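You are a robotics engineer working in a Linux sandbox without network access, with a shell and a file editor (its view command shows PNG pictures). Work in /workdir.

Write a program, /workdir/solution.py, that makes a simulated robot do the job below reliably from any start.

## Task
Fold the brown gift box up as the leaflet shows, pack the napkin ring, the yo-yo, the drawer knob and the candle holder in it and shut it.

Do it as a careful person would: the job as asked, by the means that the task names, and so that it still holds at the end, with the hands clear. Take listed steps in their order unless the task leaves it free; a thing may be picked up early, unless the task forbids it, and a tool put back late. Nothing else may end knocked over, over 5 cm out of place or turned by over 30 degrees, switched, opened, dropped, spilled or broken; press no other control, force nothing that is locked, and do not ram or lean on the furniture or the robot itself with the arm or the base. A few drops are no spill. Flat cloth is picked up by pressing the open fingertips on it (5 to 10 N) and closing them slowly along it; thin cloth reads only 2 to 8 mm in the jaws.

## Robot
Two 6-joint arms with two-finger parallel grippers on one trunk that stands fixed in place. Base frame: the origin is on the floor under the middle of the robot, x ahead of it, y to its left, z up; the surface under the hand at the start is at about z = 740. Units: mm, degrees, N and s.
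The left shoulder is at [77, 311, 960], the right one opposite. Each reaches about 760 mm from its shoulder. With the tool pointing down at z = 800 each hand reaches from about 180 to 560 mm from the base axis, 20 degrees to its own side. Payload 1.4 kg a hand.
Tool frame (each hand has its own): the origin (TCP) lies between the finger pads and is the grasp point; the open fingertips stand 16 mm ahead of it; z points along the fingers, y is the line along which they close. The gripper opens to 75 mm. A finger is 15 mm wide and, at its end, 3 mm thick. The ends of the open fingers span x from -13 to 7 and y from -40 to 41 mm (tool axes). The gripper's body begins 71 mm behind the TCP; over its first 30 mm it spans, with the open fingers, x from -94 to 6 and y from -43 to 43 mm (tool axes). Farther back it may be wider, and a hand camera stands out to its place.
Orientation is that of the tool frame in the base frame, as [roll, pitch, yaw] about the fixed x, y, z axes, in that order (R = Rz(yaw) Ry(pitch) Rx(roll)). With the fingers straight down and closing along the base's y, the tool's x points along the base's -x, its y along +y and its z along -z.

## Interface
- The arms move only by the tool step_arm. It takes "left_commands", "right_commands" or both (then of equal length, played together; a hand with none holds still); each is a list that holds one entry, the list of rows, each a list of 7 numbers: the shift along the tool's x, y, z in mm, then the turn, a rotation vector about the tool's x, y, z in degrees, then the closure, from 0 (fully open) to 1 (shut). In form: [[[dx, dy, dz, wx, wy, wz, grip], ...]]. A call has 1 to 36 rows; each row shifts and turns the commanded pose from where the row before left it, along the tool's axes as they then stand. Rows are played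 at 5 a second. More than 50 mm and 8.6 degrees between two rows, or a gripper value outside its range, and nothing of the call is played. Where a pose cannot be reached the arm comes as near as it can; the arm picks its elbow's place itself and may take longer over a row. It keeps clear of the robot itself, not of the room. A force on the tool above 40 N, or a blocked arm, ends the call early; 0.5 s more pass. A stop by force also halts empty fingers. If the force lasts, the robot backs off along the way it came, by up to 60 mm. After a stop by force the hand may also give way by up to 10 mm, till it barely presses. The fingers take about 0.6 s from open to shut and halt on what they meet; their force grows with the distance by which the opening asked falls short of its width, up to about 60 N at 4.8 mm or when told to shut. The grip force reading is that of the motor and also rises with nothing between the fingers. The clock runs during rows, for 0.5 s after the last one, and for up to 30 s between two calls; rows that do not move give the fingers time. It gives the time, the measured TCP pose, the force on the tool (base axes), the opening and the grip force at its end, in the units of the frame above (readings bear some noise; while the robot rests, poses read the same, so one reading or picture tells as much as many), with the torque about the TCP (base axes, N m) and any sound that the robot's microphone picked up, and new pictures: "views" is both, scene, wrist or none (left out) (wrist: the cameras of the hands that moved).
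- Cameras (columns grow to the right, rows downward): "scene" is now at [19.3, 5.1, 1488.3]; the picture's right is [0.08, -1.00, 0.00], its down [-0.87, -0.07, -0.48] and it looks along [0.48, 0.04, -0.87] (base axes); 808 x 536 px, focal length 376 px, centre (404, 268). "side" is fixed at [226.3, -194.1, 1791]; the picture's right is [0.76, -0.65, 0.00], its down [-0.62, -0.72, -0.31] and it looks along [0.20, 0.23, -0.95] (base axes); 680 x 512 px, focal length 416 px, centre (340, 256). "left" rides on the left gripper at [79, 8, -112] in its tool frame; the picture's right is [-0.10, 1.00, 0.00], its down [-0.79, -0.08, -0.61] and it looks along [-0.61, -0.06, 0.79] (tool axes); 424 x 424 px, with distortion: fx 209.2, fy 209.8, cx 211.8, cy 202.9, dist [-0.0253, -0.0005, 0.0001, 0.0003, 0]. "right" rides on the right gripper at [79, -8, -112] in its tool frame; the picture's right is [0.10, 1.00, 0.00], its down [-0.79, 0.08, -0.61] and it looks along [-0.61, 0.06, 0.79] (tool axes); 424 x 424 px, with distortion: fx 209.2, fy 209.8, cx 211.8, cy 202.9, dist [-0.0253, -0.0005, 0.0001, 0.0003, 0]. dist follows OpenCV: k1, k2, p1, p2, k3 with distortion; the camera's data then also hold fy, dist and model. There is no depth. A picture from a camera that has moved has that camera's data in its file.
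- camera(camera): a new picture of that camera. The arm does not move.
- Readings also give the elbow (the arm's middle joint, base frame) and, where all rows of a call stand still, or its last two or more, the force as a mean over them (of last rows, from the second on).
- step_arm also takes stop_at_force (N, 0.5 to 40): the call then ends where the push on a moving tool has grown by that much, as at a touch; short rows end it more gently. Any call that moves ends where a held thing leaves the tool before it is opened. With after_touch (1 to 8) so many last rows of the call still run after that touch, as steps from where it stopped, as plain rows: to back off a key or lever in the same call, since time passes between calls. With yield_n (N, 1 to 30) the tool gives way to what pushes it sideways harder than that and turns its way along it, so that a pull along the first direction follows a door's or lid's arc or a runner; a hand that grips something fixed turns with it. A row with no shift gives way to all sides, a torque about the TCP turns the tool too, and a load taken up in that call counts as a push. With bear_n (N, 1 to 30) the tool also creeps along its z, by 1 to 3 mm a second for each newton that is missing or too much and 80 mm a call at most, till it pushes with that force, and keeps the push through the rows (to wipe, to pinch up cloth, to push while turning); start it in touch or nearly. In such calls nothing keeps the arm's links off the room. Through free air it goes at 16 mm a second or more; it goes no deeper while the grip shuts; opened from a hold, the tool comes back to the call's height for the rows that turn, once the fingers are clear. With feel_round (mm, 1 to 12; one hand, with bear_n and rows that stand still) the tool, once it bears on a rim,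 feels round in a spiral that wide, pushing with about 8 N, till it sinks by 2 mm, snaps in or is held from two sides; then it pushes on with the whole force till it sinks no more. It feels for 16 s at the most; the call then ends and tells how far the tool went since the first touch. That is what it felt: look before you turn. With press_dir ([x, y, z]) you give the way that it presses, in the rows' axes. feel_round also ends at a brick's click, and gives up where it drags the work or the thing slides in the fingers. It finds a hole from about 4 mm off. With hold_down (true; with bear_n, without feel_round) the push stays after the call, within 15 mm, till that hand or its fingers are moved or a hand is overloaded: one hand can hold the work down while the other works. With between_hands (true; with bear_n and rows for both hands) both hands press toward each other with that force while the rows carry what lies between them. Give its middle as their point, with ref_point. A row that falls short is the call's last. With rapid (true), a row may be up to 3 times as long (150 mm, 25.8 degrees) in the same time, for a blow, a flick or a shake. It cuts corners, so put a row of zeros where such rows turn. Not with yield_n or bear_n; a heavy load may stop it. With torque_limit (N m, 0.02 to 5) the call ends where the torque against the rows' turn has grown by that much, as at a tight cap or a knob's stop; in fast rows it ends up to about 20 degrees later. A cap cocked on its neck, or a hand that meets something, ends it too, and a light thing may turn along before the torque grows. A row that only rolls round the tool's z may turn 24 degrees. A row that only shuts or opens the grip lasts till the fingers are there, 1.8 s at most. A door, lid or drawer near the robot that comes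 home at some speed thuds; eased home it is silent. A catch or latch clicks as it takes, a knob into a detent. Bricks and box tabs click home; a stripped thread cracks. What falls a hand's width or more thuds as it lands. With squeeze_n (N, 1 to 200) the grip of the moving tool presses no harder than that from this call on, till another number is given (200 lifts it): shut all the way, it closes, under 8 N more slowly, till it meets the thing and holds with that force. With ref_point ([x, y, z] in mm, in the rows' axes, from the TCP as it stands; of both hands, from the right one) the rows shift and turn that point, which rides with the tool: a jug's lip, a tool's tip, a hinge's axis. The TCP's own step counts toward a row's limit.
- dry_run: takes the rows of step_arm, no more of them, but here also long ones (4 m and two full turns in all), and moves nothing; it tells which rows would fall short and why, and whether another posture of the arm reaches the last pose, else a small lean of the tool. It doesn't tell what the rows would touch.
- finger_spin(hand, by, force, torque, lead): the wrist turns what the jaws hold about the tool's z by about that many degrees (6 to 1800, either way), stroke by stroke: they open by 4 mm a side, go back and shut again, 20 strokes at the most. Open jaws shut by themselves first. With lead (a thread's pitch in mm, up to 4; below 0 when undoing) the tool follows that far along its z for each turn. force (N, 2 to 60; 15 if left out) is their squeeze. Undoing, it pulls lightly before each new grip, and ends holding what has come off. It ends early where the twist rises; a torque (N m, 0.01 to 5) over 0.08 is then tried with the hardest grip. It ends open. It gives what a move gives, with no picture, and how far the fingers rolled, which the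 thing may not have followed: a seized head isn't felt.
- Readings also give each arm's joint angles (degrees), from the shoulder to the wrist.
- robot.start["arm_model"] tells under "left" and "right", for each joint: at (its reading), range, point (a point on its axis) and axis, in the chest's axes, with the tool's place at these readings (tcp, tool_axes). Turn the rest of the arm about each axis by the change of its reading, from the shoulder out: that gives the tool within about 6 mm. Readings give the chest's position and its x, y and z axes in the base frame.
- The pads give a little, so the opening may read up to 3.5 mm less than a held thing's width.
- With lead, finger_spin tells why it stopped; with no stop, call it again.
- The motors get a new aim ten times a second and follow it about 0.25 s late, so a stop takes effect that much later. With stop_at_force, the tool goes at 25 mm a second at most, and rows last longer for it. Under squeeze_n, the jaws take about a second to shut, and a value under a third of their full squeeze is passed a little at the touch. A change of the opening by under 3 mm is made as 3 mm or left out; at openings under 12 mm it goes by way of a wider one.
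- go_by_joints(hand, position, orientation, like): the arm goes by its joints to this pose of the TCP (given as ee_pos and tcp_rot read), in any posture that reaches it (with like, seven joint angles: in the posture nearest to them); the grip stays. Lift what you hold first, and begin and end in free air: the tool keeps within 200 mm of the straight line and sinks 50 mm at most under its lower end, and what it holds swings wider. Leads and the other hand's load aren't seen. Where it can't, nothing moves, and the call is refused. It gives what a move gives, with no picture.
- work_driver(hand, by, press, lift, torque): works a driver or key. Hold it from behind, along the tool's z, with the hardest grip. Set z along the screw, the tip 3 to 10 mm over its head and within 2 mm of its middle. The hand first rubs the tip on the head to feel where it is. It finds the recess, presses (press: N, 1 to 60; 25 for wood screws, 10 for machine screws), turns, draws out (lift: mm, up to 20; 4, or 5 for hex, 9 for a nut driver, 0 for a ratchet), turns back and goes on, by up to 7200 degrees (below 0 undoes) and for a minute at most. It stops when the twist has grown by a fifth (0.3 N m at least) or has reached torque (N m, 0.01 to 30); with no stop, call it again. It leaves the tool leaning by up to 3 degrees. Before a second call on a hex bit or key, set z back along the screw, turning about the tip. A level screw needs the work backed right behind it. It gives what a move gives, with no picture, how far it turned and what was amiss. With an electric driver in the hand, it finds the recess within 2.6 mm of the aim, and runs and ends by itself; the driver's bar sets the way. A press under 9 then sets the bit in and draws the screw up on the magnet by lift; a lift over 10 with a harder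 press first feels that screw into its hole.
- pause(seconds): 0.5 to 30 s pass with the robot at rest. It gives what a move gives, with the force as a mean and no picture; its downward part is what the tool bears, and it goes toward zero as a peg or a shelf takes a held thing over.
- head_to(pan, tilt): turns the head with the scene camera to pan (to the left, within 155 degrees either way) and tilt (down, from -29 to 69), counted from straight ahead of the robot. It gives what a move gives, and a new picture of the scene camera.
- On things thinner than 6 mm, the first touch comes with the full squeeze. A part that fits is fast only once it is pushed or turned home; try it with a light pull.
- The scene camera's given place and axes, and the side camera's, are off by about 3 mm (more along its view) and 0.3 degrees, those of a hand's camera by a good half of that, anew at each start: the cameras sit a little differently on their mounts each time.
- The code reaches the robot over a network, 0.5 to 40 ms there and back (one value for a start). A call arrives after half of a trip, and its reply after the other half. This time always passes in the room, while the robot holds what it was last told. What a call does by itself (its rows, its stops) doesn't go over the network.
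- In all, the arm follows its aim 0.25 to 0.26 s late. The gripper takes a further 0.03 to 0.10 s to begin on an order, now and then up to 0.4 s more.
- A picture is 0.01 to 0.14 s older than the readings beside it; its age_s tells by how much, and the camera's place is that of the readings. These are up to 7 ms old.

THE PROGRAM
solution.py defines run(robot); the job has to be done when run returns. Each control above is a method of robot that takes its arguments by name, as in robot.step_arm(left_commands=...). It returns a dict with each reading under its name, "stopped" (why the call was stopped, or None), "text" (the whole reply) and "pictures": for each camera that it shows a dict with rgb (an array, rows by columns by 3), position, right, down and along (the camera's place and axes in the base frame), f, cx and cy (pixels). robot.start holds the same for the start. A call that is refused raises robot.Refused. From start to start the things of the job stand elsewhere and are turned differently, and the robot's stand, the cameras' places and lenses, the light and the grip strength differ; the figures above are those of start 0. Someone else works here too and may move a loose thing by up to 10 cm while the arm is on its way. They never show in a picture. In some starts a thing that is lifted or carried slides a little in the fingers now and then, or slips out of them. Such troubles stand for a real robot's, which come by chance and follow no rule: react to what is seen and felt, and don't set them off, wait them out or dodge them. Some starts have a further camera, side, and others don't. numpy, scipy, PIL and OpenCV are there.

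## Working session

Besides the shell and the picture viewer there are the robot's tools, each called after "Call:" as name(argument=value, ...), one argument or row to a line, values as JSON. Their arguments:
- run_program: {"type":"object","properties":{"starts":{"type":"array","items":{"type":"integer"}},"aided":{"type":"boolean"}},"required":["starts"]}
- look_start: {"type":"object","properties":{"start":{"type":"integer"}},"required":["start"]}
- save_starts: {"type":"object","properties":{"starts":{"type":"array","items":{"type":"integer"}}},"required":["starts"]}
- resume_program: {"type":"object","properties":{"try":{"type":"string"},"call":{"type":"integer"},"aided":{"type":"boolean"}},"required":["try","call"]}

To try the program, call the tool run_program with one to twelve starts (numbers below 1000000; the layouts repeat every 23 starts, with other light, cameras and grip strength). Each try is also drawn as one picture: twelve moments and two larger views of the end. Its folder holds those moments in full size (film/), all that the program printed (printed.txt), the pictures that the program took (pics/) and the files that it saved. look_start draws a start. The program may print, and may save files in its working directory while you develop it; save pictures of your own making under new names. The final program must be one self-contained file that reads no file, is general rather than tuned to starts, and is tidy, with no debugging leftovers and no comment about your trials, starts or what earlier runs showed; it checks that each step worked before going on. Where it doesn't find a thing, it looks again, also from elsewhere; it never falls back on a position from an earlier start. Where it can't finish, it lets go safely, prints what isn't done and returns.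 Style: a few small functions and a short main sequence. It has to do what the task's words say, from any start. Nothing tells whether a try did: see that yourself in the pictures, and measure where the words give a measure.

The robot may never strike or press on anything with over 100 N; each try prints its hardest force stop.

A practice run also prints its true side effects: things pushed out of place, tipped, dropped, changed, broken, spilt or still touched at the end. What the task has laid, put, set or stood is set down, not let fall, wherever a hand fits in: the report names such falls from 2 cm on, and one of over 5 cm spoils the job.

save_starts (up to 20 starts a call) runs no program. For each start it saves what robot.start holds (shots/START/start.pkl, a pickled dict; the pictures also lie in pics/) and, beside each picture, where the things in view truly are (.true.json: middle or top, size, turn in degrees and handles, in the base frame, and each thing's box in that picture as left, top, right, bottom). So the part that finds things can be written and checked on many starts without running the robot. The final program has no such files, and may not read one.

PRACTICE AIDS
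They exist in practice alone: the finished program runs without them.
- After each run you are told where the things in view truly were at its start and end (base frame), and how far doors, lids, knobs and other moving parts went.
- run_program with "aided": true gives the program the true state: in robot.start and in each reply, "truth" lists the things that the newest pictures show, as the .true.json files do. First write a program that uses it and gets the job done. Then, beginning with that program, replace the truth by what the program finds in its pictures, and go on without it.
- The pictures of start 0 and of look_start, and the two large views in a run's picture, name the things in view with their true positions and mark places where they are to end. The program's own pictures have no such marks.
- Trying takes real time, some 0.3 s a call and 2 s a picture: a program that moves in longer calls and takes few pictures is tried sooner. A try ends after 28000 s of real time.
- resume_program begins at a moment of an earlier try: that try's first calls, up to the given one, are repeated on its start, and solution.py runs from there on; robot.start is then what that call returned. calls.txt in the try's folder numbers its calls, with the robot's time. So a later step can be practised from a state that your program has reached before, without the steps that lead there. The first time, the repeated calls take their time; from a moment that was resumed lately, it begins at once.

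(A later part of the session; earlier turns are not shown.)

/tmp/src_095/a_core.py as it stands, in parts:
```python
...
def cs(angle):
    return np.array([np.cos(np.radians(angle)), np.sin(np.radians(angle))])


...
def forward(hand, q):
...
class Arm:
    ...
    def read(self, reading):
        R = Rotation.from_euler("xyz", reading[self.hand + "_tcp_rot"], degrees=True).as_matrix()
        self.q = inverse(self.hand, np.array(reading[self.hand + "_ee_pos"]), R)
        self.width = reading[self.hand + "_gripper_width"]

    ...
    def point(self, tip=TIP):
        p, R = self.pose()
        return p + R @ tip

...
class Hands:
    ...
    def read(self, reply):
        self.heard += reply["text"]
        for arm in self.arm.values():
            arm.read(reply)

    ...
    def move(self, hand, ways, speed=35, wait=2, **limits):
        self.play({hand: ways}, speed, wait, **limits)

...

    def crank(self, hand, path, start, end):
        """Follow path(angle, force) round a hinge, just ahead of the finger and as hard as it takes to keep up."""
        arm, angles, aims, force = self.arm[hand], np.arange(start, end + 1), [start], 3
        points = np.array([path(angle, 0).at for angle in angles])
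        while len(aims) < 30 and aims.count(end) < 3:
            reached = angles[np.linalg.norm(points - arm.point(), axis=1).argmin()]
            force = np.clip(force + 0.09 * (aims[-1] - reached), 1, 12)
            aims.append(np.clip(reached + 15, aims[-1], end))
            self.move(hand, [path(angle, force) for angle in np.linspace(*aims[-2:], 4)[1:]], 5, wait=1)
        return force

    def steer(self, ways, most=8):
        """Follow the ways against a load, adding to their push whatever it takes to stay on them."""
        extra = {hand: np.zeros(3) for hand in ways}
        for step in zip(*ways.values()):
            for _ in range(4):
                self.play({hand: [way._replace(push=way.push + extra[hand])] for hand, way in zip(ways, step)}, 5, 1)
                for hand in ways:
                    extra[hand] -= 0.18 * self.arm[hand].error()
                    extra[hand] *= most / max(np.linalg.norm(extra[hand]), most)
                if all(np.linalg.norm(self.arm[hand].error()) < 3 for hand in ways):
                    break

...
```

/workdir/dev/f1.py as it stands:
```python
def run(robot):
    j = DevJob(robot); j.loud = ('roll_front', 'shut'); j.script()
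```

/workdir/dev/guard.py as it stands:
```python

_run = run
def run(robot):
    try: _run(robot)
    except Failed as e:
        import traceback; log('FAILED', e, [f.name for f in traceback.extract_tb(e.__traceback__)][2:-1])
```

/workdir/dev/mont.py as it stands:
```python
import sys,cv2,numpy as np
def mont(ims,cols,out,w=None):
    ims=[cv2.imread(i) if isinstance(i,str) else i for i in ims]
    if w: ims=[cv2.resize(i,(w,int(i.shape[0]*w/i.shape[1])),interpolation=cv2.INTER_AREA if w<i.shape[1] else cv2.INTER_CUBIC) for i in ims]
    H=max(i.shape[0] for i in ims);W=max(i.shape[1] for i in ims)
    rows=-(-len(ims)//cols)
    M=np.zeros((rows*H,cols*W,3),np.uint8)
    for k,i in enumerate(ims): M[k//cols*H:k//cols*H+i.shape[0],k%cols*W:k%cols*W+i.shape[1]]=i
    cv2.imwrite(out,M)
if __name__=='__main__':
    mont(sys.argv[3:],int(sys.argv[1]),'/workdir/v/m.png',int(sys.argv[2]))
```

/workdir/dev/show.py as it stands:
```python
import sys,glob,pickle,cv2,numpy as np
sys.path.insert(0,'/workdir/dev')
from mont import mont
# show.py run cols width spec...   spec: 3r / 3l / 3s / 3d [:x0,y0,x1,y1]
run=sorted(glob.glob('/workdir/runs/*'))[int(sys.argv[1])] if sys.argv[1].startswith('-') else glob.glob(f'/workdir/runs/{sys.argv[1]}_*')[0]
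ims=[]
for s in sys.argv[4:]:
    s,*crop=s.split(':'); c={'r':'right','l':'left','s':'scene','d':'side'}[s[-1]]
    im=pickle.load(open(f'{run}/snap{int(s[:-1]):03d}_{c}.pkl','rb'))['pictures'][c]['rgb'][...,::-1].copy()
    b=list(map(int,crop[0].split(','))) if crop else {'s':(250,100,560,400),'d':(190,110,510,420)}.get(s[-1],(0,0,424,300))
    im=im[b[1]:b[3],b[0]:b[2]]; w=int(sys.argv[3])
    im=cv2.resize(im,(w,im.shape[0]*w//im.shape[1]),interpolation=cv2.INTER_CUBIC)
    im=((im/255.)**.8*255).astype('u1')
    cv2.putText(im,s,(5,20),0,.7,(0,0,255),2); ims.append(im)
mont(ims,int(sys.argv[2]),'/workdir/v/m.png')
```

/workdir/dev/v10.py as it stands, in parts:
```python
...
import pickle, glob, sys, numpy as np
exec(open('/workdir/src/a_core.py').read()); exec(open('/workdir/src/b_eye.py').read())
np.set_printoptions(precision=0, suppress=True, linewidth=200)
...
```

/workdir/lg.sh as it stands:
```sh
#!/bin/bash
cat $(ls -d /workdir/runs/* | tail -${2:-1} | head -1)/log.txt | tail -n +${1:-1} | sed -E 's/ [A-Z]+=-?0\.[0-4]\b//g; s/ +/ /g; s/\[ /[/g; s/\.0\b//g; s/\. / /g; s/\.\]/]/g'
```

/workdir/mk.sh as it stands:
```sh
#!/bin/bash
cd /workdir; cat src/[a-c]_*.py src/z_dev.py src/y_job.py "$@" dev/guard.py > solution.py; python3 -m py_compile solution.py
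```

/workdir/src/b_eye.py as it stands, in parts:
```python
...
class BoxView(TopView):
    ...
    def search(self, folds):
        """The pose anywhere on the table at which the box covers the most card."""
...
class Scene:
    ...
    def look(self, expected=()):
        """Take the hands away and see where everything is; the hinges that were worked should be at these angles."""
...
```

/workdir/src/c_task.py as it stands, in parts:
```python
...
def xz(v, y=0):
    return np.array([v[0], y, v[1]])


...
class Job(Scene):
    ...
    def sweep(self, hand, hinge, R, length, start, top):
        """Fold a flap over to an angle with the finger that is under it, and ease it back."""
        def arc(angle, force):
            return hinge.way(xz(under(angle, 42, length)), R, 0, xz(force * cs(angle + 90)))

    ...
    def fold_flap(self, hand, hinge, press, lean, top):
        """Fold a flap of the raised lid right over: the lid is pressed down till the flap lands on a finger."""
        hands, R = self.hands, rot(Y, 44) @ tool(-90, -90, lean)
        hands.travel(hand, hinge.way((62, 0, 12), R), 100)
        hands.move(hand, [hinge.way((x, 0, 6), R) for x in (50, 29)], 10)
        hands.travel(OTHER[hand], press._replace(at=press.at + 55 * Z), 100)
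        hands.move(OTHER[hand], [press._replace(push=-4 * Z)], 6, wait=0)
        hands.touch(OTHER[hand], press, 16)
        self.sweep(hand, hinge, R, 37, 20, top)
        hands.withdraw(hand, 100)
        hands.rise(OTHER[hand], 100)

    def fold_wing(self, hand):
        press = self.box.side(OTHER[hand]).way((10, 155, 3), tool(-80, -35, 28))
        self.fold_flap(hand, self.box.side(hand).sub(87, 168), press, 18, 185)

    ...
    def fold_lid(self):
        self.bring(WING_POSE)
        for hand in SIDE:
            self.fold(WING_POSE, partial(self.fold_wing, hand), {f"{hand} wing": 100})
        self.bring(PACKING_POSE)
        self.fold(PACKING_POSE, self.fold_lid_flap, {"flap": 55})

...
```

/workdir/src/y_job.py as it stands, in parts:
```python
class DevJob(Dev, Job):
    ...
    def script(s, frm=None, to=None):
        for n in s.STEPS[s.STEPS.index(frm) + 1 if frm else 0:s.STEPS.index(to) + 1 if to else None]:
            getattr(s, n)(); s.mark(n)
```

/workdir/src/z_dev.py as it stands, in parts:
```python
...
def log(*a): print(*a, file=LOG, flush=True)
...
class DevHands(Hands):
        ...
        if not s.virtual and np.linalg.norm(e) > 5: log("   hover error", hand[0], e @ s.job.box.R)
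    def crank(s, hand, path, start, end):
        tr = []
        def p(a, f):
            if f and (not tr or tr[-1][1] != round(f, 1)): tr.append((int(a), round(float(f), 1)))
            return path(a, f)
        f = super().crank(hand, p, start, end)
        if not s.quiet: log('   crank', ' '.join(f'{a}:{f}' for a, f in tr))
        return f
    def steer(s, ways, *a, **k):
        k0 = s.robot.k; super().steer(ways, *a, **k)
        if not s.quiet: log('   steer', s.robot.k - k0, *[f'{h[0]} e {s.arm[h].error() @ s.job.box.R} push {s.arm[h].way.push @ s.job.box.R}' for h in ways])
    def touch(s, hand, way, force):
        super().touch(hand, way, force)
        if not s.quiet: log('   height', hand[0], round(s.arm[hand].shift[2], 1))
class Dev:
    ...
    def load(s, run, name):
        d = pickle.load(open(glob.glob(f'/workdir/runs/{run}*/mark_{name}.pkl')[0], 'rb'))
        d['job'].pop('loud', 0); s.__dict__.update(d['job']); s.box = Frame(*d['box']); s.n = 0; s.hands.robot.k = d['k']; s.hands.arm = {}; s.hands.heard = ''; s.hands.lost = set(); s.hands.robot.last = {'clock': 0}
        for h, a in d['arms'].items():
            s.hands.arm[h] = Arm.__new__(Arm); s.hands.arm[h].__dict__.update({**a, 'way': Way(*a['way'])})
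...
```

View /workdir/v/m.png

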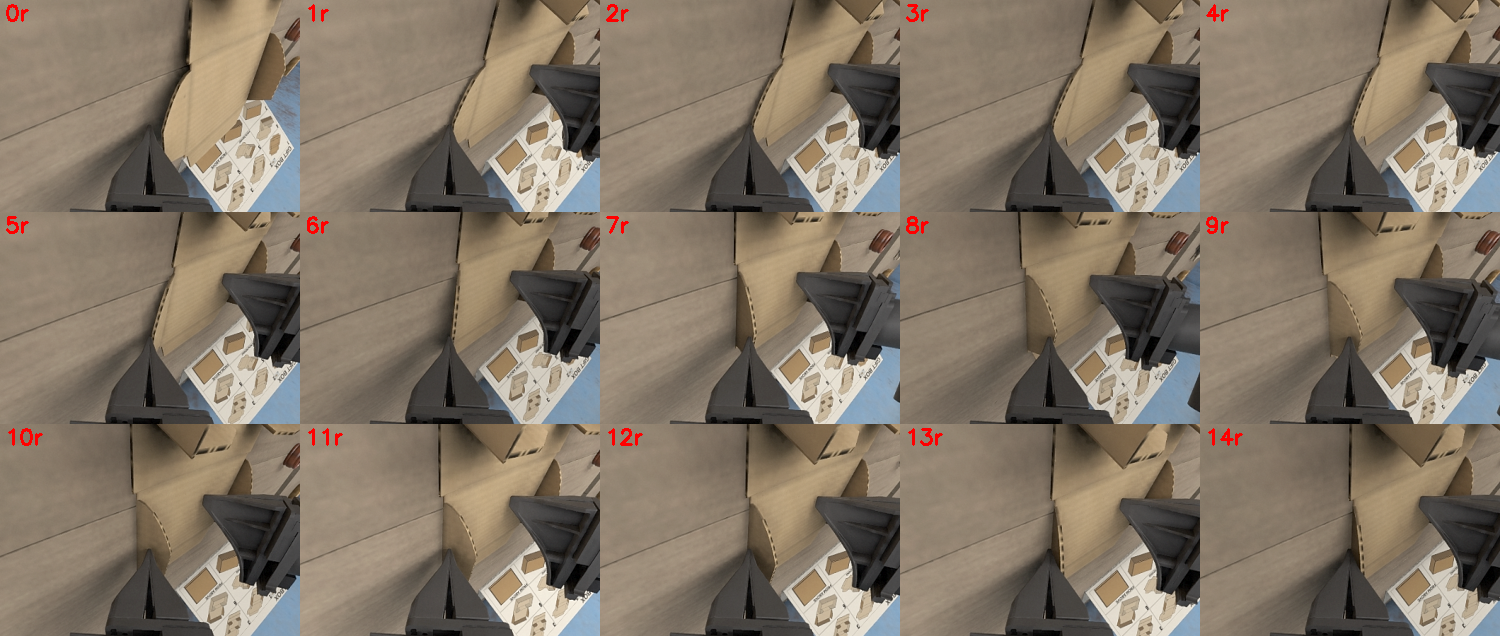

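```bash
cd /workdir && python3 - <<'EOF'
import re
p='src/a_core.py'; s=open(p).read()
old=s[s.index("    def crank(self"):s.index("    def steer(self")]
new='''    def crank(self, hand, path, start, end):
        """Follow path(angle, force) round a hinge, just ahead of the finger and as hard as it takes to keep up."""
        arm, aims, force = self.arm[hand], [start], 3
        while len(aims) < 30 and aims.count(end) < 3:
            tip = arm.point()
            reached = min(range(start, end + 1), key=lambda angle: np.linalg.norm(path(angle, 0).at - tip))
            force = np.clip(force + 0.09 * (aims[-1] - reached), 1, 12)
            aims.append(np.clip(reached + 15, aims[-1], end))
            here = path(reached, force)
            push = here.push + 0.3 * (here.at - tip)
            self.move(hand, [path(angle, 0)._replace(push=push) for angle in np.linspace(*aims[-2:], 4)[1:]], 5, wait=1)
        return force

'''
open(p,'w').write(s.replace(old,new))
p='src/z_dev.py'; s=open(p).read()
old=s[s.index("    def crank(s, hand"):s.index("    def steer(s, ways")]
new='''    def crank(s, hand, path, start, end):
        tr = []
        def p(a, f):
            w = path(a, f)
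            if f and not s.virtual:
                n = w.push / f; d = s.arm[hand].point() - w.at; t = (path(a + .5, 1).push - path(a - .5, 1).push); t /= -np.linalg.norm(t)
                tr.append(f'{a}:{f:.1f}:{d @ t:+.0f}')
            return w
        f = super().crank(hand, p, start, end)
        s.last_crank = ' '.join(tr)
        if not s.quiet or getattr(s, 'cranks', 0): log('   crank', *tr)
        return f
'''
open(p,'w').write(s.replace(old,new))
EOF
cat > dev/f2.py <<'EOF'
def run(robot):
    j = DevJob(robot); H = j.hands; j.load('096_start13', 'c427'); H.quiet = False
    j.film = {'crank': ('right',)}
    j.fold_wing('right'); j.look({'right wing': 100})
EOF
./mk.sh dev/f2.py
```

```text
(no output)
```

Call:
resume_program(
  try="096_start13",
  call=427,
  aided=true,
)

```text
start 13: the program ran to its end; ended at 924 s after 41 calls; force stops 0; side effects: none; picture: runs/098_start13/film.png
truly, at the start (base frame, mm): brown gift box middle [426.0, -241.0, 741.0], turned 86.0 degrees; napkin ring middle [550.0, -31.0, 754.0], turned 88.0 degrees; brown gift box inside top [425.0, -241.0, 743.0], turned 86.0 degrees; yo-yo middle [536.0, 98.0, 754.0], turned 177.0 degrees; drawer knob middle [673.0, -316.0, 753.0], turned 163.0 degrees; candle holder middle [380.0, -446.0, 753.0], turned -84.0 degrees; brown gift box left lid wing middle [253.0, -331.0, 741.0], turned to 0.0 degrees (shut 90.0, open 0.0); brown gift box left back ear middle [334.0, -348.0, 741.0], turned to 0.0 degrees (shut 90.0, open 0.0); brown gift box lid middle [264.0, -228.0, 741.0], turned to -0.0 degrees (shut 90.0, open 0.0); brown gift box back wall middle [342.0, -234.0, 741.0], turned to -0.0 degrees (shut 90.0, open 0.0); brown gift box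 left side middle [418.0, -355.0, 741.0], turned to 0.0 degrees (shut 90.0, open 0.0); brown gift box lid flap middle [189.0, -223.0, 741.0], turned to -0.0 degrees (shut 90.0, open 0.0); brown gift box right lid wing middle [269.0, -125.0, 741.0], turned to 0.0 degrees (shut 90.0, open 0.0); brown gift box left front ear middle [504.0, -361.0, 741.0], turned to -0.0 degrees (shut 90.0, open 0.0); brown gift box right back ear middle [352.0, -121.0, 741.0], turned to 0.0 degrees (shut 90.0, open 0.0); brown gift box front wall middle [510.0, -247.0, 741.0], turned to -0.0 degrees (shut 90.0, open 0.0)
truly, at the end (base frame, mm): brown gift box middle [307.0, -64.0, 741.0], turned -87.0 degrees; napkin ring middle [434.0, 286.0, 754.0], turned 120.0 degrees; brown gift box inside top [309.0, -64.0, 743.0], turned -87.0 degrees; yo-yo middle [341.0, 287.0, 754.0], turned -163.0 degrees; drawer knob middle [510.0, -462.0, 753.0], turned 146.0 degrees; candle holder middle [380.0, -446.0, 753.0], turned -84.0 degrees; brown gift box right side middle [312.0, -156.0, 764.0], turned to 89.0 degrees (shut 90.0, open 0.0); brown gift box right front ear middle [252.0, -130.0, 765.0], turned to 89.6 degrees (shut 90.0, open 0.0); brown gift box right back ear middle [370.0, -127.0, 764.0], turned to 87.4 degrees (shut 90.0, open 0.0); brown gift box right lid wing middle [470.0, -154.0, 783.0], turned to 45.1 degrees (shut 90.0, open 0.0); brown gift box wall top middle [248.0, -67.0, 787.0], turned to 87.2 degrees (shut 90.0, open 0.0); brown gift box front wall middle [245.0, -67.0, 764.0], turned to 89.3 degrees (shut 90.0, open 0.0); brown gift box back wall middle [390.0, -60.0, 748.0], turned to 16.7 degrees (shut 90.0, open 0.0); brown gift box left side middle [302.0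, 28.0, 764.0], turned to 89.0 degrees (shut 90.0, open 0.0); brown gift box lid middle [466.0, -56.0, 771.0], turned to 0.0 degrees (shut 90.0, open 0.0); brown gift box left lid wing middle [459.0, 28.0, 787.0], turned to 99.8 degrees (shut 90.0, open 0.0)
truly, parts that move: brown gift box left lid wing turns from 90 (shut) to 0 (open) degrees: 0 at the start, 0 to 99.8 on the way, 99.8 at the end; brown gift box left back ear turns from 90 (shut) to 0 (open) degrees: 0 at the start, 0 to 80 on the way, 80 at the end; brown gift box lid turns from 90 (shut) to 0 (open) degrees: -0 at the start, -0 to 0.1 on the way, 0 at the end; brown gift box back wall turns from 90 (shut) to 0 (open) degrees: -0 at the start, -0 to 16.7 on the way, 16.7 at the end; brown gift box left side turns from 90 (shut) to 0 (open) degrees: 0 at the start, 0 to 89 on the way, 89 at the end; brown gift box lid flap turns from 90 (shut) to 0 (open) degrees: -0 at the start, -0 to 0.1 on the way, 0.1 at the end; brown gift box right lid wing turns from 90 (shut) to 0 (open) degrees: 0 at the start, 0 to 74.5 on the way, 45.1 at the end; brown gift box left front ear turns from 90 (shut) to 0 (open) degrees: -0 at the start, -0 to -0 on the way, -0 at the end
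```

```bash
cd /workdir && ./lg.sh | sed -E 's/ (BW|IW|LBE|LS|LW|RBE|RS|RFE)=[0-9]+//g' | tr '\n' ' '
```

```text
876 r fold_flap<fold_wing [117 164 2] e [1 -4 -4] F [1 4 -1] w0   hover error l [-1 -4 -4] 885 l fold_flap<fold_wing [-15 144 0] e [-5 -11 -3] F [-1 -2 7] w0   height l -4.9  #0 RW=17 WT=87  #1 RW=20 WT=87  #2 RW=22 WT=87  #3 RW=33 WT=87  #4 RW=51 WT=87  #5 RW=74 WT=87  #6 RW=65 WT=87  #7 RW=45 WT=87  #8 RW=45 WT=87  #9 RW=45 WT=87  #10 RW=45 WT=87  #11 RW=45 WT=87  #12 RW=45 WT=87  crank 20:3:+1 21:4.3:+2 23:5.4:+2 25:6.6:+2 33:7.2:+2 50:7:+2 75:6.2:-1 108:4.5:+7 152:1.9:-4 156:2.9:-0 185:1.7:+1 185:1.7:-3 185:1.7:+0 912 r sweep<fold_flap [125 168 52] e [1 0 -3] F [-1 -0 -2] w0   #13 [306 -65 273] (-1.1 -0.5 0.3)/100 RW=44/45 [DK CH NR Y] 
```

```bash
cd /workdir && python3 dev/show.py -1 5 300 $(seq -f '%gr:130,70,300,260' 3 7) && cp v/m.png v/m1.png && python3 dev/show.py -2 5 300 $(seq -f '%gr:130,70,300,260' 6 10) && python3 -c "
import cv2,numpy as np
a=cv2.imread('/workdir/v/m1.png');b=cv2.imread('/workdir/v/m.png');cv2.imwrite('/workdir/v/m.png',np.vstack([a,b]))"
```

```text
(no output)
```

View /workdir/v/m.png

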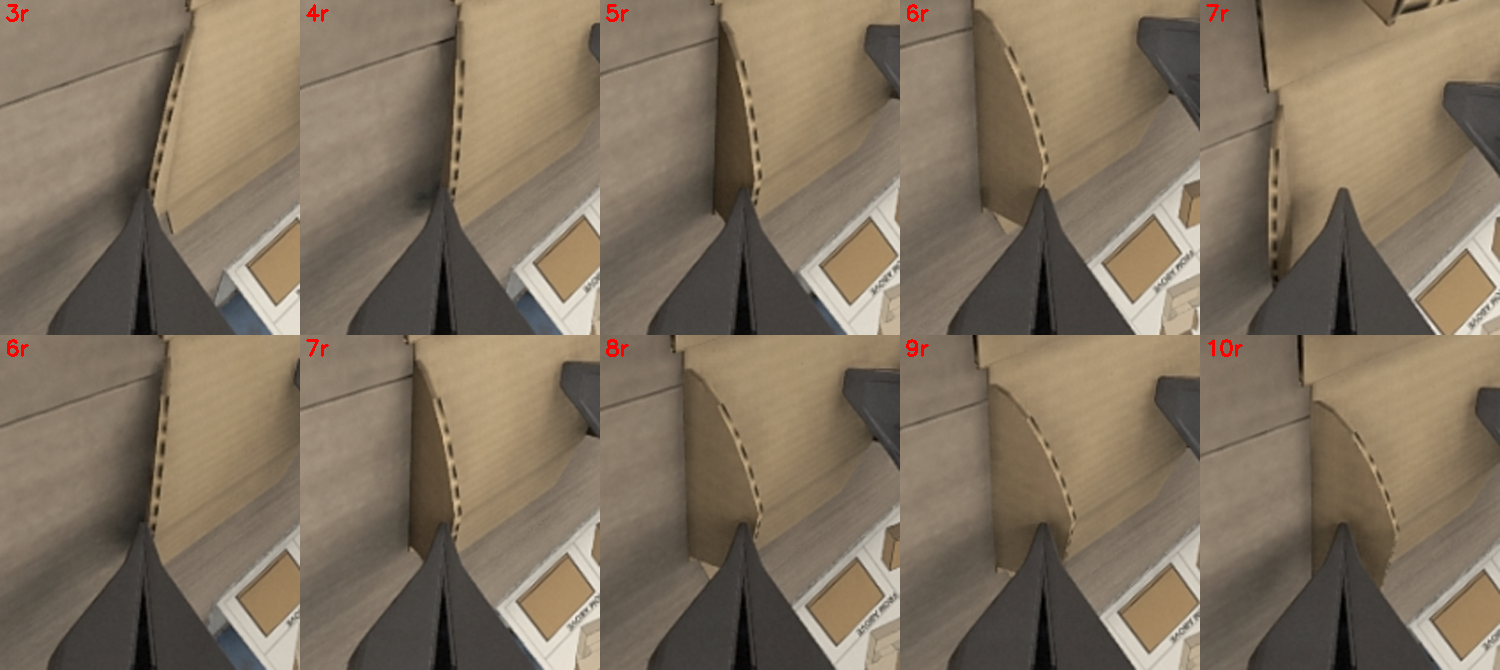

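```bash
cd /workdir && python3 - <<'EOF'
p='src/a_core.py'; s=open(p).read()
old=s[s.index("    def crank(self"):s.index("    def steer(self")]
new='''    def crank(self, hand, path, start, end):
        """Follow path(angle, force) round a hinge, just ahead of the finger and as hard as it takes to keep up."""
        arm, aims, force, inward = self.arm[hand], [start], 3, np.zeros(3)
        points = {angle: path(angle, 0).at for angle in range(start, end + 1)}
        while len(aims) < 45 and aims.count(end) < 3:
            tip = arm.point()
            reached = min(points, key=lambda angle: np.linalg.norm(points[angle] - tip))
            force = np.clip(force + 0.11 * (aims[-1] - reached), 1, 12)
            inward = 0.7 * inward + 0.25 * (points[reached] - tip)
            aims.append(np.clip(reached + 9, aims[-1], end))
            way = path(aims[-1], force)
            self.move(hand, [way._replace(push=way.push + inward)], 3, wait=1)
        return force

'''
open(p,'w').write(s.replace(old,new))
p='src/z_dev.py'; s=open(p).read()
old=s[s.index("    def crank(s, hand"):s.index("    def steer(s, ways")]
new='''    def crank(s, hand, path, start, end):
        tr = []
        def p(a, f):
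            if f and not s.virtual:
                tip = s.arm[hand].point(); r = min(range(start, end + 1), key=lambda a: np.linalg.norm(path(a, 0).at - tip))
                t = (path(r + .5, 1).push - path(r - .5, 1).push); t /= -np.linalg.norm(t)
                tr.append(f'{r}{(tip - path(r, 0).at) @ t:+.0f}:{f:.0f}')
            return path(a, f)
        f = super().crank(hand, p, start, end)
        if not s.quiet or getattr(s, 'cranks', 0): log('   crank', *tr)
        return f
'''
open(p,'w').write(s.replace(old,new))
EOF
./mk.sh dev/f2.py
```

```text
(no output)
```

Call:
resume_program(
  try="096_start13",
  call=427,
  aided=true,
)

```text
start 13: the program ran to its end; ended at 930 s after 59 calls; force stops 0; side effects: none; picture: runs/099_start13/film.png
truly, at the start (base frame, mm): brown gift box middle [426.0, -241.0, 741.0], turned 86.0 degrees; napkin ring middle [550.0, -31.0, 754.0], turned 88.0 degrees; brown gift box inside top [425.0, -241.0, 743.0], turned 86.0 degrees; yo-yo middle [536.0, 98.0, 754.0], turned 177.0 degrees; drawer knob middle [673.0, -316.0, 753.0], turned 163.0 degrees; candle holder middle [380.0, -446.0, 753.0], turned -84.0 degrees; brown gift box left lid wing middle [253.0, -331.0, 741.0], turned to 0.0 degrees (shut 90.0, open 0.0); brown gift box left back ear middle [334.0, -348.0, 741.0], turned to 0.0 degrees (shut 90.0, open 0.0); brown gift box lid middle [264.0, -228.0, 741.0], turned to -0.0 degrees (shut 90.0, open 0.0); brown gift box back wall middle [342.0, -234.0, 741.0], turned to -0.0 degrees (shut 90.0, open 0.0); brown gift box left side middle [418.0, -355.0, 741.0], turned to 0.0 degrees (shut 90.0, open 0.0); brown gift box lid flap middle [189.0, -223.0, 741.0], turned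 to -0.0 degrees (shut 90.0, open 0.0); brown gift box right lid wing middle [269.0, -125.0, 741.0], turned to 0.0 degrees (shut 90.0, open 0.0); brown gift box left front ear middle [504.0, -361.0, 741.0], turned to -0.0 degrees (shut 90.0, open 0.0); brown gift box right back ear middle [352.0, -121.0, 741.0], turned to 0.0 degrees (shut 90.0, open 0.0); brown gift box front wall middle [510.0, -247.0, 741.0], turned to -0.0 degrees (shut 90.0, open 0.0)
truly, at the end (base frame, mm): brown gift box middle [308.0, -65.0, 741.0], turned -87.0 degrees; napkin ring middle [434.0, 286.0, 754.0], turned 120.0 degrees; brown gift box inside top [310.0, -64.0, 743.0], turned -87.0 degrees; yo-yo middle [341.0, 287.0, 754.0], turned -163.0 degrees; drawer knob middle [510.0, -462.0, 753.0], turned 146.0 degrees; candle holder middle [380.0, -446.0, 753.0], turned -84.0 degrees; brown gift box right side middle [313.0, -156.0, 764.0], turned to 89.0 degrees (shut 90.0, open 0.0); brown gift box right front ear middle [253.0, -131.0, 765.0], turned to 89.6 degrees (shut 90.0, open 0.0); brown gift box right back ear middle [371.0, -128.0, 764.0], turned to 87.4 degrees (shut 90.0, open 0.0); brown gift box right lid wing middle [470.0, -141.0, 786.0], turned to 98.0 degrees (shut 90.0, open 0.0); brown gift box wall top middle [250.0, -68.0, 787.0], turned to 87.2 degrees (shut 90.0, open 0.0); brown gift box front wall middle [246.0, -68.0, 764.0], turned to 89.3 degrees (shut 90.0, open 0.0); brown gift box back wall middle [391.0, -60.0, 748.0], turned to 16.0 degrees (shut 90.0, open 0.0); brown gift box left side middle [303.0, 27.0, 764.0], turned to 89.0 degrees (shut 90.0, open 0.0); brown gift box lid middle [467.0, -56.0, 769.0], turned to -0.0 degrees (shut 90.0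, open 0.0); brown gift box left lid wing middle [461.0, 28.0, 786.0], turned to 99.8 degrees (shut 90.0, open 0.0)
truly, parts that move: brown gift box left lid wing turns from 90 (shut) to 0 (open) degrees: 0 at the start, 0 to 99.8 on the way, 99.8 at the end; brown gift box left back ear turns from 90 (shut) to 0 (open) degrees: 0 at the start, 0 to 80 on the way, 80 at the end; brown gift box lid turns from 90 (shut) to 0 (open) degrees: -0 at the start, -0 to 0.1 on the way, -0 at the end; brown gift box back wall turns from 90 (shut) to 0 (open) degrees: -0 at the start, -0 to 16 on the way, 16 at the end; brown gift box left side turns from 90 (shut) to 0 (open) degrees: 0 at the start, 0 to 89 on the way, 89 at the end; brown gift box lid flap turns from 90 (shut) to 0 (open) degrees: -0 at the start, -0 to 0.1 on the way, 0.1 at the end; brown gift box right lid wing turns from 90 (shut) to 0 (open) degrees: 0 at the start, 0 to 172 on the way, 98 at the end; brown gift box left front ear turns from 90 (shut) to 0 (open) degrees: -0 at the start, -0 to -0 on the way, -0 at the end
```

```bash
cd /workdir && ./lg.sh | sed -E 's/ (BW|IW|LBE|LS|LW|RBE|RS|RFE|WT)=[0-9]+//g' | tr '\n' ' '
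```

```text
876 r fold_flap<fold_wing [117 164 2] e [1 -4 -4] F [1 4 -1] w0  885 l fold_flap<fold_wing [-15 144 0] e [-5 -11 -3] F [-1 -1 7] w0   height l -5  #0 RW=12  #1 RW=14  #2 RW=17  #3 RW=22  #4 RW=29  #5 RW=39  #6 RW=62  #7 RW=79  #8 RW=87  #9 RW=95  #10 RW=99  #11 RW=104  #12 RW=109  #13 RW=117  #14 RW=127  #15 RW=135  #16 RW=142  #17 RW=153  #18 RW=161  #19 RW=169  #20 RW=172  #21 RW=172  crank 20+1:3 20+1:4 20+1:5 20+1:6 23+2:7 29+2:7 38+2:7 59+1:6 81-0:4 94+1:4 103-0:4 109-1:4 114-1:5 121-1:5 131-4:5 142-3:4 151-2:4 159-2:5 168-1:5 176-1:5 183-1:5 185-1:5 918 r sweep<fold_flap [124 168 54] e [0 -0 -1] F [-0 -0 -1] w0   #22 [307 -66 273] (-1 -0.2 0.4)/100 RW=100/98 [DK CH NR Y] 
```

```bash
cd /workdir && cat > dev/f2.py <<'EOF'
def run(robot):
    j = DevJob(robot); H = j.hands
    import os
    k = {}
    for name, c in (('096_start14', 'c367'), ('096_start12', 'c345')):
        j.load(name, c); d = np.linalg.norm(np.array(robot.start['left_ee_pos']) - forward('left', H.arm['left'].q)[0]) + np.linalg.norm(np.array(robot.start['right_ee_pos']) - forward('right', H.arm['right'].q)[0]) if 'left_ee_pos' in robot.start else None
        k[name, c] = d
    j.load(*CASE); H.cranks = 1
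    j.look(); j.fold_lid()
CASE = ('096_start14', 'c367')
EOF
python3 - <<'EOF'
s='''def run(robot):
    j = DevJob(robot); H = j.hands; j.load('096_start14', 'c367'); H.cranks = 1
    j.fold_lid()
'''
open('/workdir/dev/f2.py','w').write(s)
EOF
./mk.sh dev/f2.py
```

```text
(no output)
```

Call:
resume_program(
  try="096_start14",
  call=367,
  aided=true,
)

```text
start 14: the program ran to its end; ended at 982 s after 144 calls; force stops 0; side effects: none; picture: runs/100_start14/film.png
truly, at the start (base frame, mm): brown gift box middle [387.0, -31.0, 741.0], turned -119.0 degrees; napkin ring middle [293.0, -229.0, 754.0], turned -51.0 degrees; brown gift box inside top [389.0, -32.0, 743.0], turned -119.0 degrees; yo-yo middle [253.0, 168.0, 754.0], turned -18.0 degrees; drawer knob middle [326.0, -345.0, 753.0], turned 6.0 degrees; candle holder middle [450.0, -303.0, 753.0], turned 127.0 degrees; brown gift box inner wall middle [269.0, 35.0, 741.0], turned to 0.0 degrees (shut 90.0, open 0.0); brown gift box wall top middle [291.0, 23.0, 741.0], turned to -0.0 degrees (shut 90.0, open 0.0); brown gift box front wall middle [314.0, 10.0, 741.0], turned to -0.0 degrees (shut 90.0, open 0.0); brown gift box right back ear middle [405.0, -171.0, 741.0], turned to 0.0 degrees (shut 90.0, open 0.0); brown gift box right side middle [332.0, -130.0, 741.0], turned to 0.0 degrees (shut 90.0, open 0.0); brown gift box right front ear middle [256.0, -88.0, 741.0], turned to -0.0 degrees (shut 90.0, open 0.0); brown gift box left front ear middle [367.0, 111.0, 741.0], turned to -0.0 degrees (shut 90.0, open 0.0); brown gift box right lid wing middle [482.0, -202.0, 741.0], turned to 0.0 degrees (shut 90.0, open 0.0); brown gift box left side middle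 [443.0, 69.0, 741.0], turned to 0.0 degrees (shut 90.0, open 0.0); brown gift box back wall middle [461.0, -72.0, 741.0], turned to -0.0 degrees (shut 90.0, open 0.0)
truly, at the end (base frame, mm): brown gift box middle [337.0, -5.0, 741.0], turned -179.0 degrees; napkin ring middle [347.0, -443.0, 754.0], turned -52.0 degrees; brown gift box inside top [337.0, -6.0, 743.0], turned -179.0 degrees; yo-yo middle [426.0, 286.0, 754.0], turned -17.0 degrees; drawer knob middle [273.0, -445.0, 753.0], turned 6.0 degrees; candle holder middle [430.0, -448.0, 753.0], turned 122.0 degrees; brown gift box lid flap middle [340.0, -223.0, 805.0], turned to 56.8 degrees (shut 90.0, open 0.0); brown gift box right lid wing middle [255.0, -163.0, 787.0], turned to 98.1 degrees (shut 90.0, open 0.0); brown gift box lid middle [339.0, -164.0, 771.0], turned to 0.0 degrees (shut 90.0, open 0.0); brown gift box left lid wing middle [424.0, -160.0, 787.0], turned to 98.5 degrees (shut 90.0, open 0.0); brown gift box back wall middle [338.0, -88.0, 748.0], turned to 16.8 degrees (shut 90.0, open 0.0); brown gift box wall top middle [336.0, 54.0, 787.0], turned to 88.4 degrees (shut 90.0, open 0.0); brown gift box right back ear middle [271.0, -65.0, 764.0], turned to 88.5 degrees (shut 90.0, open 0.0); brown gift box front wall middle [336.0, 57.0, 764.0], turned to 89.3 degrees (shut 90.0, open 0.0); brown gift box right front ear middle [272.0, 53.0, 764.0], turned to 89.6 degrees (shut 90.0, open 0.0); brown gift box left back ear middle [404.0, -64.0, 764.0], turned to 84.6 degrees (shut 90.0, open 0.0)
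truly, parts that move: brown gift box inner wall turns from 90 (shut) to 0 (open) degrees: 0 at the start, 0 to 108.5 on the way, 90.7 at the end; brown gift box wall top turns from 90 (shut) to 0 (open) degrees: -0 at the start, -0 to 97.1 on the way, 88.4 at the end; brown gift box front wall turns from 90 (shut) to 0 (open) degrees: -0 at the start, -0 to 89.9 on the way, 89.3 at the end; brown gift box right back ear turns from 90 (shut) to 0 (open) degrees: 0 at the start, -14.8 to 168.2 on the way, 88.5 at the end; brown gift box right side turns from 90 (shut) to 0 (open) degrees: 0 at the start, -0.1 to 141.6 on the way, 89.1 at the end; brown gift box right front ear turns from 90 (shut) to 0 (open) degrees: -0 at the start, -14.9 to 162.7 on the way, 89.6 at the end; brown gift box left front ear turns from 90 (shut) to 0 (open) degrees: -0 at the start, -9.1 to 160.8 on the way, 89.6 at the end; brown gift box right lid wing turns from 90 (shut) to 0 (open) degrees: 0 at the start, 0 to 172 on the way, 98.1 at the end
```

```bash
cd /workdir && ./lg.sh
```

```text
0s c367 fold_wing left
 hover error r [0 -3 -6]
 crank 20+2:3 20+2:4 20+3:5 20+3:6 20+4:7 23+4:8 103+35:1 133-17:1 139+4:1 152+1:1 172-1:1 185-3:1 185-1:1 185+0:1
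 #0 [310 -61 273] (2 -1.7 0.3) LW=26 [CH NR Y DK]
779s c396 fold_wing left
 hover error l [-3 -3 -3]
 hover error r [1 -3 -4]
 crank 23+1:3 34+1:2 43+1:2 50+0:3 55+0:3 57+0:4 59+0:5 63-0:5 70-0:5 75-1:6 85-1:6 93-1:6 103+0:6 113-2:6 116-5:6 123-3:7 134-3:6 145-2:6 157-1:6 169-0:5 181+1:5 184+0:5 184+0:5
 #1 [309 -61 273] (1.7 -1.3 0.1) LW=91 [CH NR Y DK]
841s c434 fold_wing right
 hover error r [1 -3 -5]
 hover error l [-4 -4 -4]
 crank 20+0:3 20-0:4 20-0:5 26-1:5 32-1:6 37-2:6 44-2:6 52-3:6 66+0:6 85+0:5 100+1:4 111-3:4 120-1:4 133-1:3 144-1:3 155+0:3 167+0:3 178+1:2 185+1:2 185+1:2
 #2 [308 -61 273] (1.8 -1.5 -0.3) RW=100/98 [CH NR Y DK]
900s c469 carry
 hover error l [-4 -3 -4]
 hover error l [-3 -4 -4]
 #3 [339 -4 180] (1.3 -0.1 0.4) [CH NR Y DK]
930s c481 fold_lid_flap
 hover error l [5 -3 -4]
 crank 20+1:3 20+1:4 20+0:5 21+0:6 26-0:6 36-1:6 46-2:6 51-2:7 59-3:7 66-3:7 76-2:7 83-2:7 94+2:7 94+3:7 94+3:7
 #4 [339 -5 181] (1.1 -0.3 0.1) F=60/57 [CH NR Y DK]
```

```bash
cd /workdir && python3 - <<'EOF'
p='src/c_task.py'; s=open(p).read()
s=s.replace("R, 0, xz(force * cs(angle + 90)))","R, 0, xz(force * cs(max(angle, 42) + 90)))")
s=s.replace("for x in (50, 29)], 10)","for x in (50, 26)], 10)")
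s=s.replace("self.sweep(hand, hinge, R, 37, 20, top)","self.sweep(hand, hinge, R, 37, 27, top)")
open(p,'w').write(s)
EOF
./mk.sh dev/f2.py
```

```text
(no output)
```

Call:
resume_program(
  try="096_start14",
  call=367,
  aided=true,
)

```text
start 14: the program ran to its end; ended at 923 s after 112 calls; force stops 0; side effects: none; picture: runs/101_start14/film.png
truly, at the start (base frame, mm): brown gift box middle [387.0, -31.0, 741.0], turned -119.0 degrees; napkin ring middle [293.0, -229.0, 754.0], turned -51.0 degrees; brown gift box inside top [389.0, -32.0, 743.0], turned -119.0 degrees; yo-yo middle [253.0, 168.0, 754.0], turned -18.0 degrees; drawer knob middle [326.0, -345.0, 753.0], turned 6.0 degrees; candle holder middle [450.0, -303.0, 753.0], turned 127.0 degrees; brown gift box inner wall middle [269.0, 35.0, 741.0], turned to 0.0 degrees (shut 90.0, open 0.0); brown gift box wall top middle [291.0, 23.0, 741.0], turned to -0.0 degrees (shut 90.0, open 0.0); brown gift box front wall middle [314.0, 10.0, 741.0], turned to -0.0 degrees (shut 90.0, open 0.0); brown gift box right back ear middle [405.0, -171.0, 741.0], turned to 0.0 degrees (shut 90.0, open 0.0); brown gift box right side middle [332.0, -130.0, 741.0], turned to 0.0 degrees (shut 90.0, open 0.0); brown gift box right front ear middle [256.0, -88.0, 741.0], turned to -0.0 degrees (shut 90.0, open 0.0); brown gift box left front ear middle [367.0, 111.0, 741.0], turned to -0.0 degrees (shut 90.0, open 0.0); brown gift box right lid wing middle [482.0, -202.0, 741.0], turned to 0.0 degrees (shut 90.0, open 0.0); brown gift box left side middle [443.0, 69.0, 741.0], turned to 0.0 degrees (shut 90.0, open 0.0); brown gift box back wall middle [461.0, -72.0, 741.0],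 turned to -0.0 degrees (shut 90.0, open 0.0)
truly, at the end (base frame, mm): brown gift box middle [337.0, -4.0, 741.0], turned -179.0 degrees; napkin ring middle [347.0, -443.0, 754.0], turned -52.0 degrees; brown gift box inside top [337.0, -5.0, 743.0], turned -179.0 degrees; yo-yo middle [426.0, 286.0, 754.0], turned -17.0 degrees; drawer knob middle [273.0, -445.0, 753.0], turned 6.0 degrees; candle holder middle [430.0, -448.0, 753.0], turned 122.0 degrees; brown gift box lid flap middle [341.0, -221.0, 806.0], turned to 57.0 degrees (shut 90.0, open 0.0); brown gift box right lid wing middle [255.0, -161.0, 788.0], turned to 97.7 degrees (shut 90.0, open 0.0); brown gift box lid middle [340.0, -162.0, 771.0], turned to 0.0 degrees (shut 90.0, open 0.0); brown gift box left lid wing middle [424.0, -159.0, 788.0], turned to 97.6 degrees (shut 90.0, open 0.0); brown gift box back wall middle [339.0, -87.0, 748.0], turned to 17.1 degrees (shut 90.0, open 0.0); brown gift box right back ear middle [272.0, -64.0, 764.0], turned to 88.5 degrees (shut 90.0, open 0.0); brown gift box wall top middle [336.0, 55.0, 787.0], turned to 88.4 degrees (shut 90.0, open 0.0); brown gift box front wall middle [336.0, 58.0, 764.0], turned to 89.3 degrees (shut 90.0, open 0.0); brown gift box left back ear middle [405.0, -63.0, 764.0], turned to 84.6 degrees (shut 90.0, open 0.0); brown gift box inner wall middle [336.0, 51.0, 765.0], turned to 90.7 degrees (shut 90.0, open 0.0)
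truly, parts that move: brown gift box inner wall turns from 90 (shut) to 0 (open) degrees: 0 at the start, 0 to 90.7 on the way, 90.7 at the end; brown gift box wall top turns from 90 (shut) to 0 (open) degrees: -0 at the start, -0 to 88.5 on the way, 88.4 at the end; brown gift box front wall turns from 90 (shut) to 0 (open) degrees: -0 at the start, -0 to 89.3 on the way, 89.3 at the end; brown gift box right back ear turns from 90 (shut) to 0 (open) degrees: 0 at the start, 0 to 88.6 on the way, 88.5 at the end; brown gift box right side turns from 90 (shut) to 0 (open) degrees: 0 at the start, 0 to 89.1 on the way, 89.1 at the end; brown gift box right front ear turns from 90 (shut) to 0 (open) degrees: -0 at the start, -0 to 89.6 on the way, 89.6 at the end; brown gift box left front ear turns from 90 (shut) to 0 (open) degrees: -0 at the start, -0 to -0 on the way, -0 at the end; brown gift box right lid wing turns from 90 (shut) to 0 (open) degrees: 0 at the start, 0 to 172 on the way, 97.7 at the end
solution.py:1268: RuntimeWarning: invalid value encountered in divide
  t = (path(r + .5, 1).push - path(r - .5, 1).push); t /= -np.linalg.norm(t)
```

```bash
cd /workdir && ./lg.sh | grep -v hover
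```

```text
0s c367 fold_wing left
 crank 27+nan:3 27+nan:4 29+nan:5 31+nan:6 34+nan:6 46+1:6 54+0:6 66-0:6 76-1:6 84-1:6 90-1:6 96-0:6 105-0:6 115-3:6 122-4:6 131-3:6 143-2:6 155-1:6 166+0:6 176+1:5 185+0:5 185+0:5
 #0 [308 -63 274] (1.2 -1.7 0.1) LW=90/98 [CH NR Y DK]
786s c404 fold_wing right
 crank 27+nan:3 27+nan:4 28+nan:5 29+nan:6 32+nan:6 36+nan:7 46-3:7 57-0:7 73-1:6 90-1:5 104-1:4 120-1:4 133+0:3 145+1:3 158+2:2 170+2:2 180+2:2 185+2:2 185+2:2
 #1 [305 -62 274] (1.4 -1.5 -0.2) RW=100/98 [CH NR Y DK]
844s c438 carry
 #2 [340 -3 180] (1.2 -0.5 0.1) [CH NR Y DK]
873s c450 fold_lid_flap
 crank 27+nan:3 27+nan:4 28+nan:5 30+nan:6 35+nan:6 40+nan:7 46-3:7 50-3:7 55-3:8 63-3:8 75-3:8 94-1:7 94+4:7 94+4:7
 #3 [339 -4 181] (1.7 -0.1 0.1) F=60/57 [CH NR Y DK]
```

```bash
cd /workdir && python3 - <<'EOF'
p='src/z_dev.py'; s=open(p).read()
s=s.replace("t = (path(r + .5, 1).push - path(r - .5, 1).push); t /= -np.linalg.norm(t)","t = path(0, 0).at - path(180, 0).at; t[2] = 0; t = cs(r)[0] * t / np.linalg.norm(t) + cs(r)[1] * Z")
s=s.replace("if not s.quiet or getattr(s, 'cranks', 0): log('   crank', *tr)","if not s.quiet or getattr(s, 'cranks', 0) or max(abs(int(re.search(r'[+-]\\d+', x)[0])) for x in tr or ['+0']) > 6 or len(tr) > 30: log('   crank', *tr)")
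open(p,'w').write(s)
open('dev/f1.py','w').write("def run(robot):\n    j = DevJob(robot); j.loud = (); j.script()\n")
EOF
./mk.sh dev/f1.py; cat sm.py
```

```text
#!/usr/bin/env python3
# compact summary of the logs of a run: one line per attempt
import sys, glob, re
run = sys.argv[1] if len(sys.argv) > 1 else sorted(glob.glob('/workdir/runs/*'))[-1].split('/')[-1][:3]
for d in sorted(glob.glob(f'/workdir/runs/{run}*')):
    out = []
    for l in open(d + '/log.txt'):
        l = re.sub(r'\s+', ' ', l).strip().replace('[ ', '[').replace('. ', ' ').replace('.]', ']')
        m = re.match(r'(\d+)s c(\d+) (.*)', l)
        if m: out.append(f"| c{m[2]} " + m[3].replace('crease_', 'cr_').replace('fold_', '').replace(' left', ' L').replace(' right', ' R').replace('napkin ', '').replace('drawer ', '').replace(' holder', '')); continue
        if l.startswith('#'):
            e = re.search(r'\((.*?)\)', l); big = e and max(abs(float(x)) * k for x, k in zip(e[1].split(), (1, 1, 2.5))) > 3.5
            rest = re.sub(r'^#\d+ \[.*?\] (\(.*?\)|bias)|\[[A-Z ]*\]$', '', l).strip()
            out.append((l.split()[0] + ' ' if rest or big else '') + (e[0] if big else '') + rest); continue
        if l.startswith(('MARK', 'hover error')) or 'click' in l and 'stopped' not in l: 
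            if 'click' in l: out.append('click')
            if l.startswith('hover error') and max(map(abs, map(float, re.findall(r'-?\d+', l)))) > 8: out.append(l)
            continue
        if l.startswith('calib'):
            if min(map(int, re.findall(r'\d+', l)[:4])) < 70: out.append(l[:34])
            continue
        if l.startswith('picked'): out.append(' '.join(l.split()[-3:]).replace('tilt 0 ', '')); continue
        out.append(l)
    print(d.split('/')[-1], re.sub(' +', ' ', ' '.join(out)), '\n')
```

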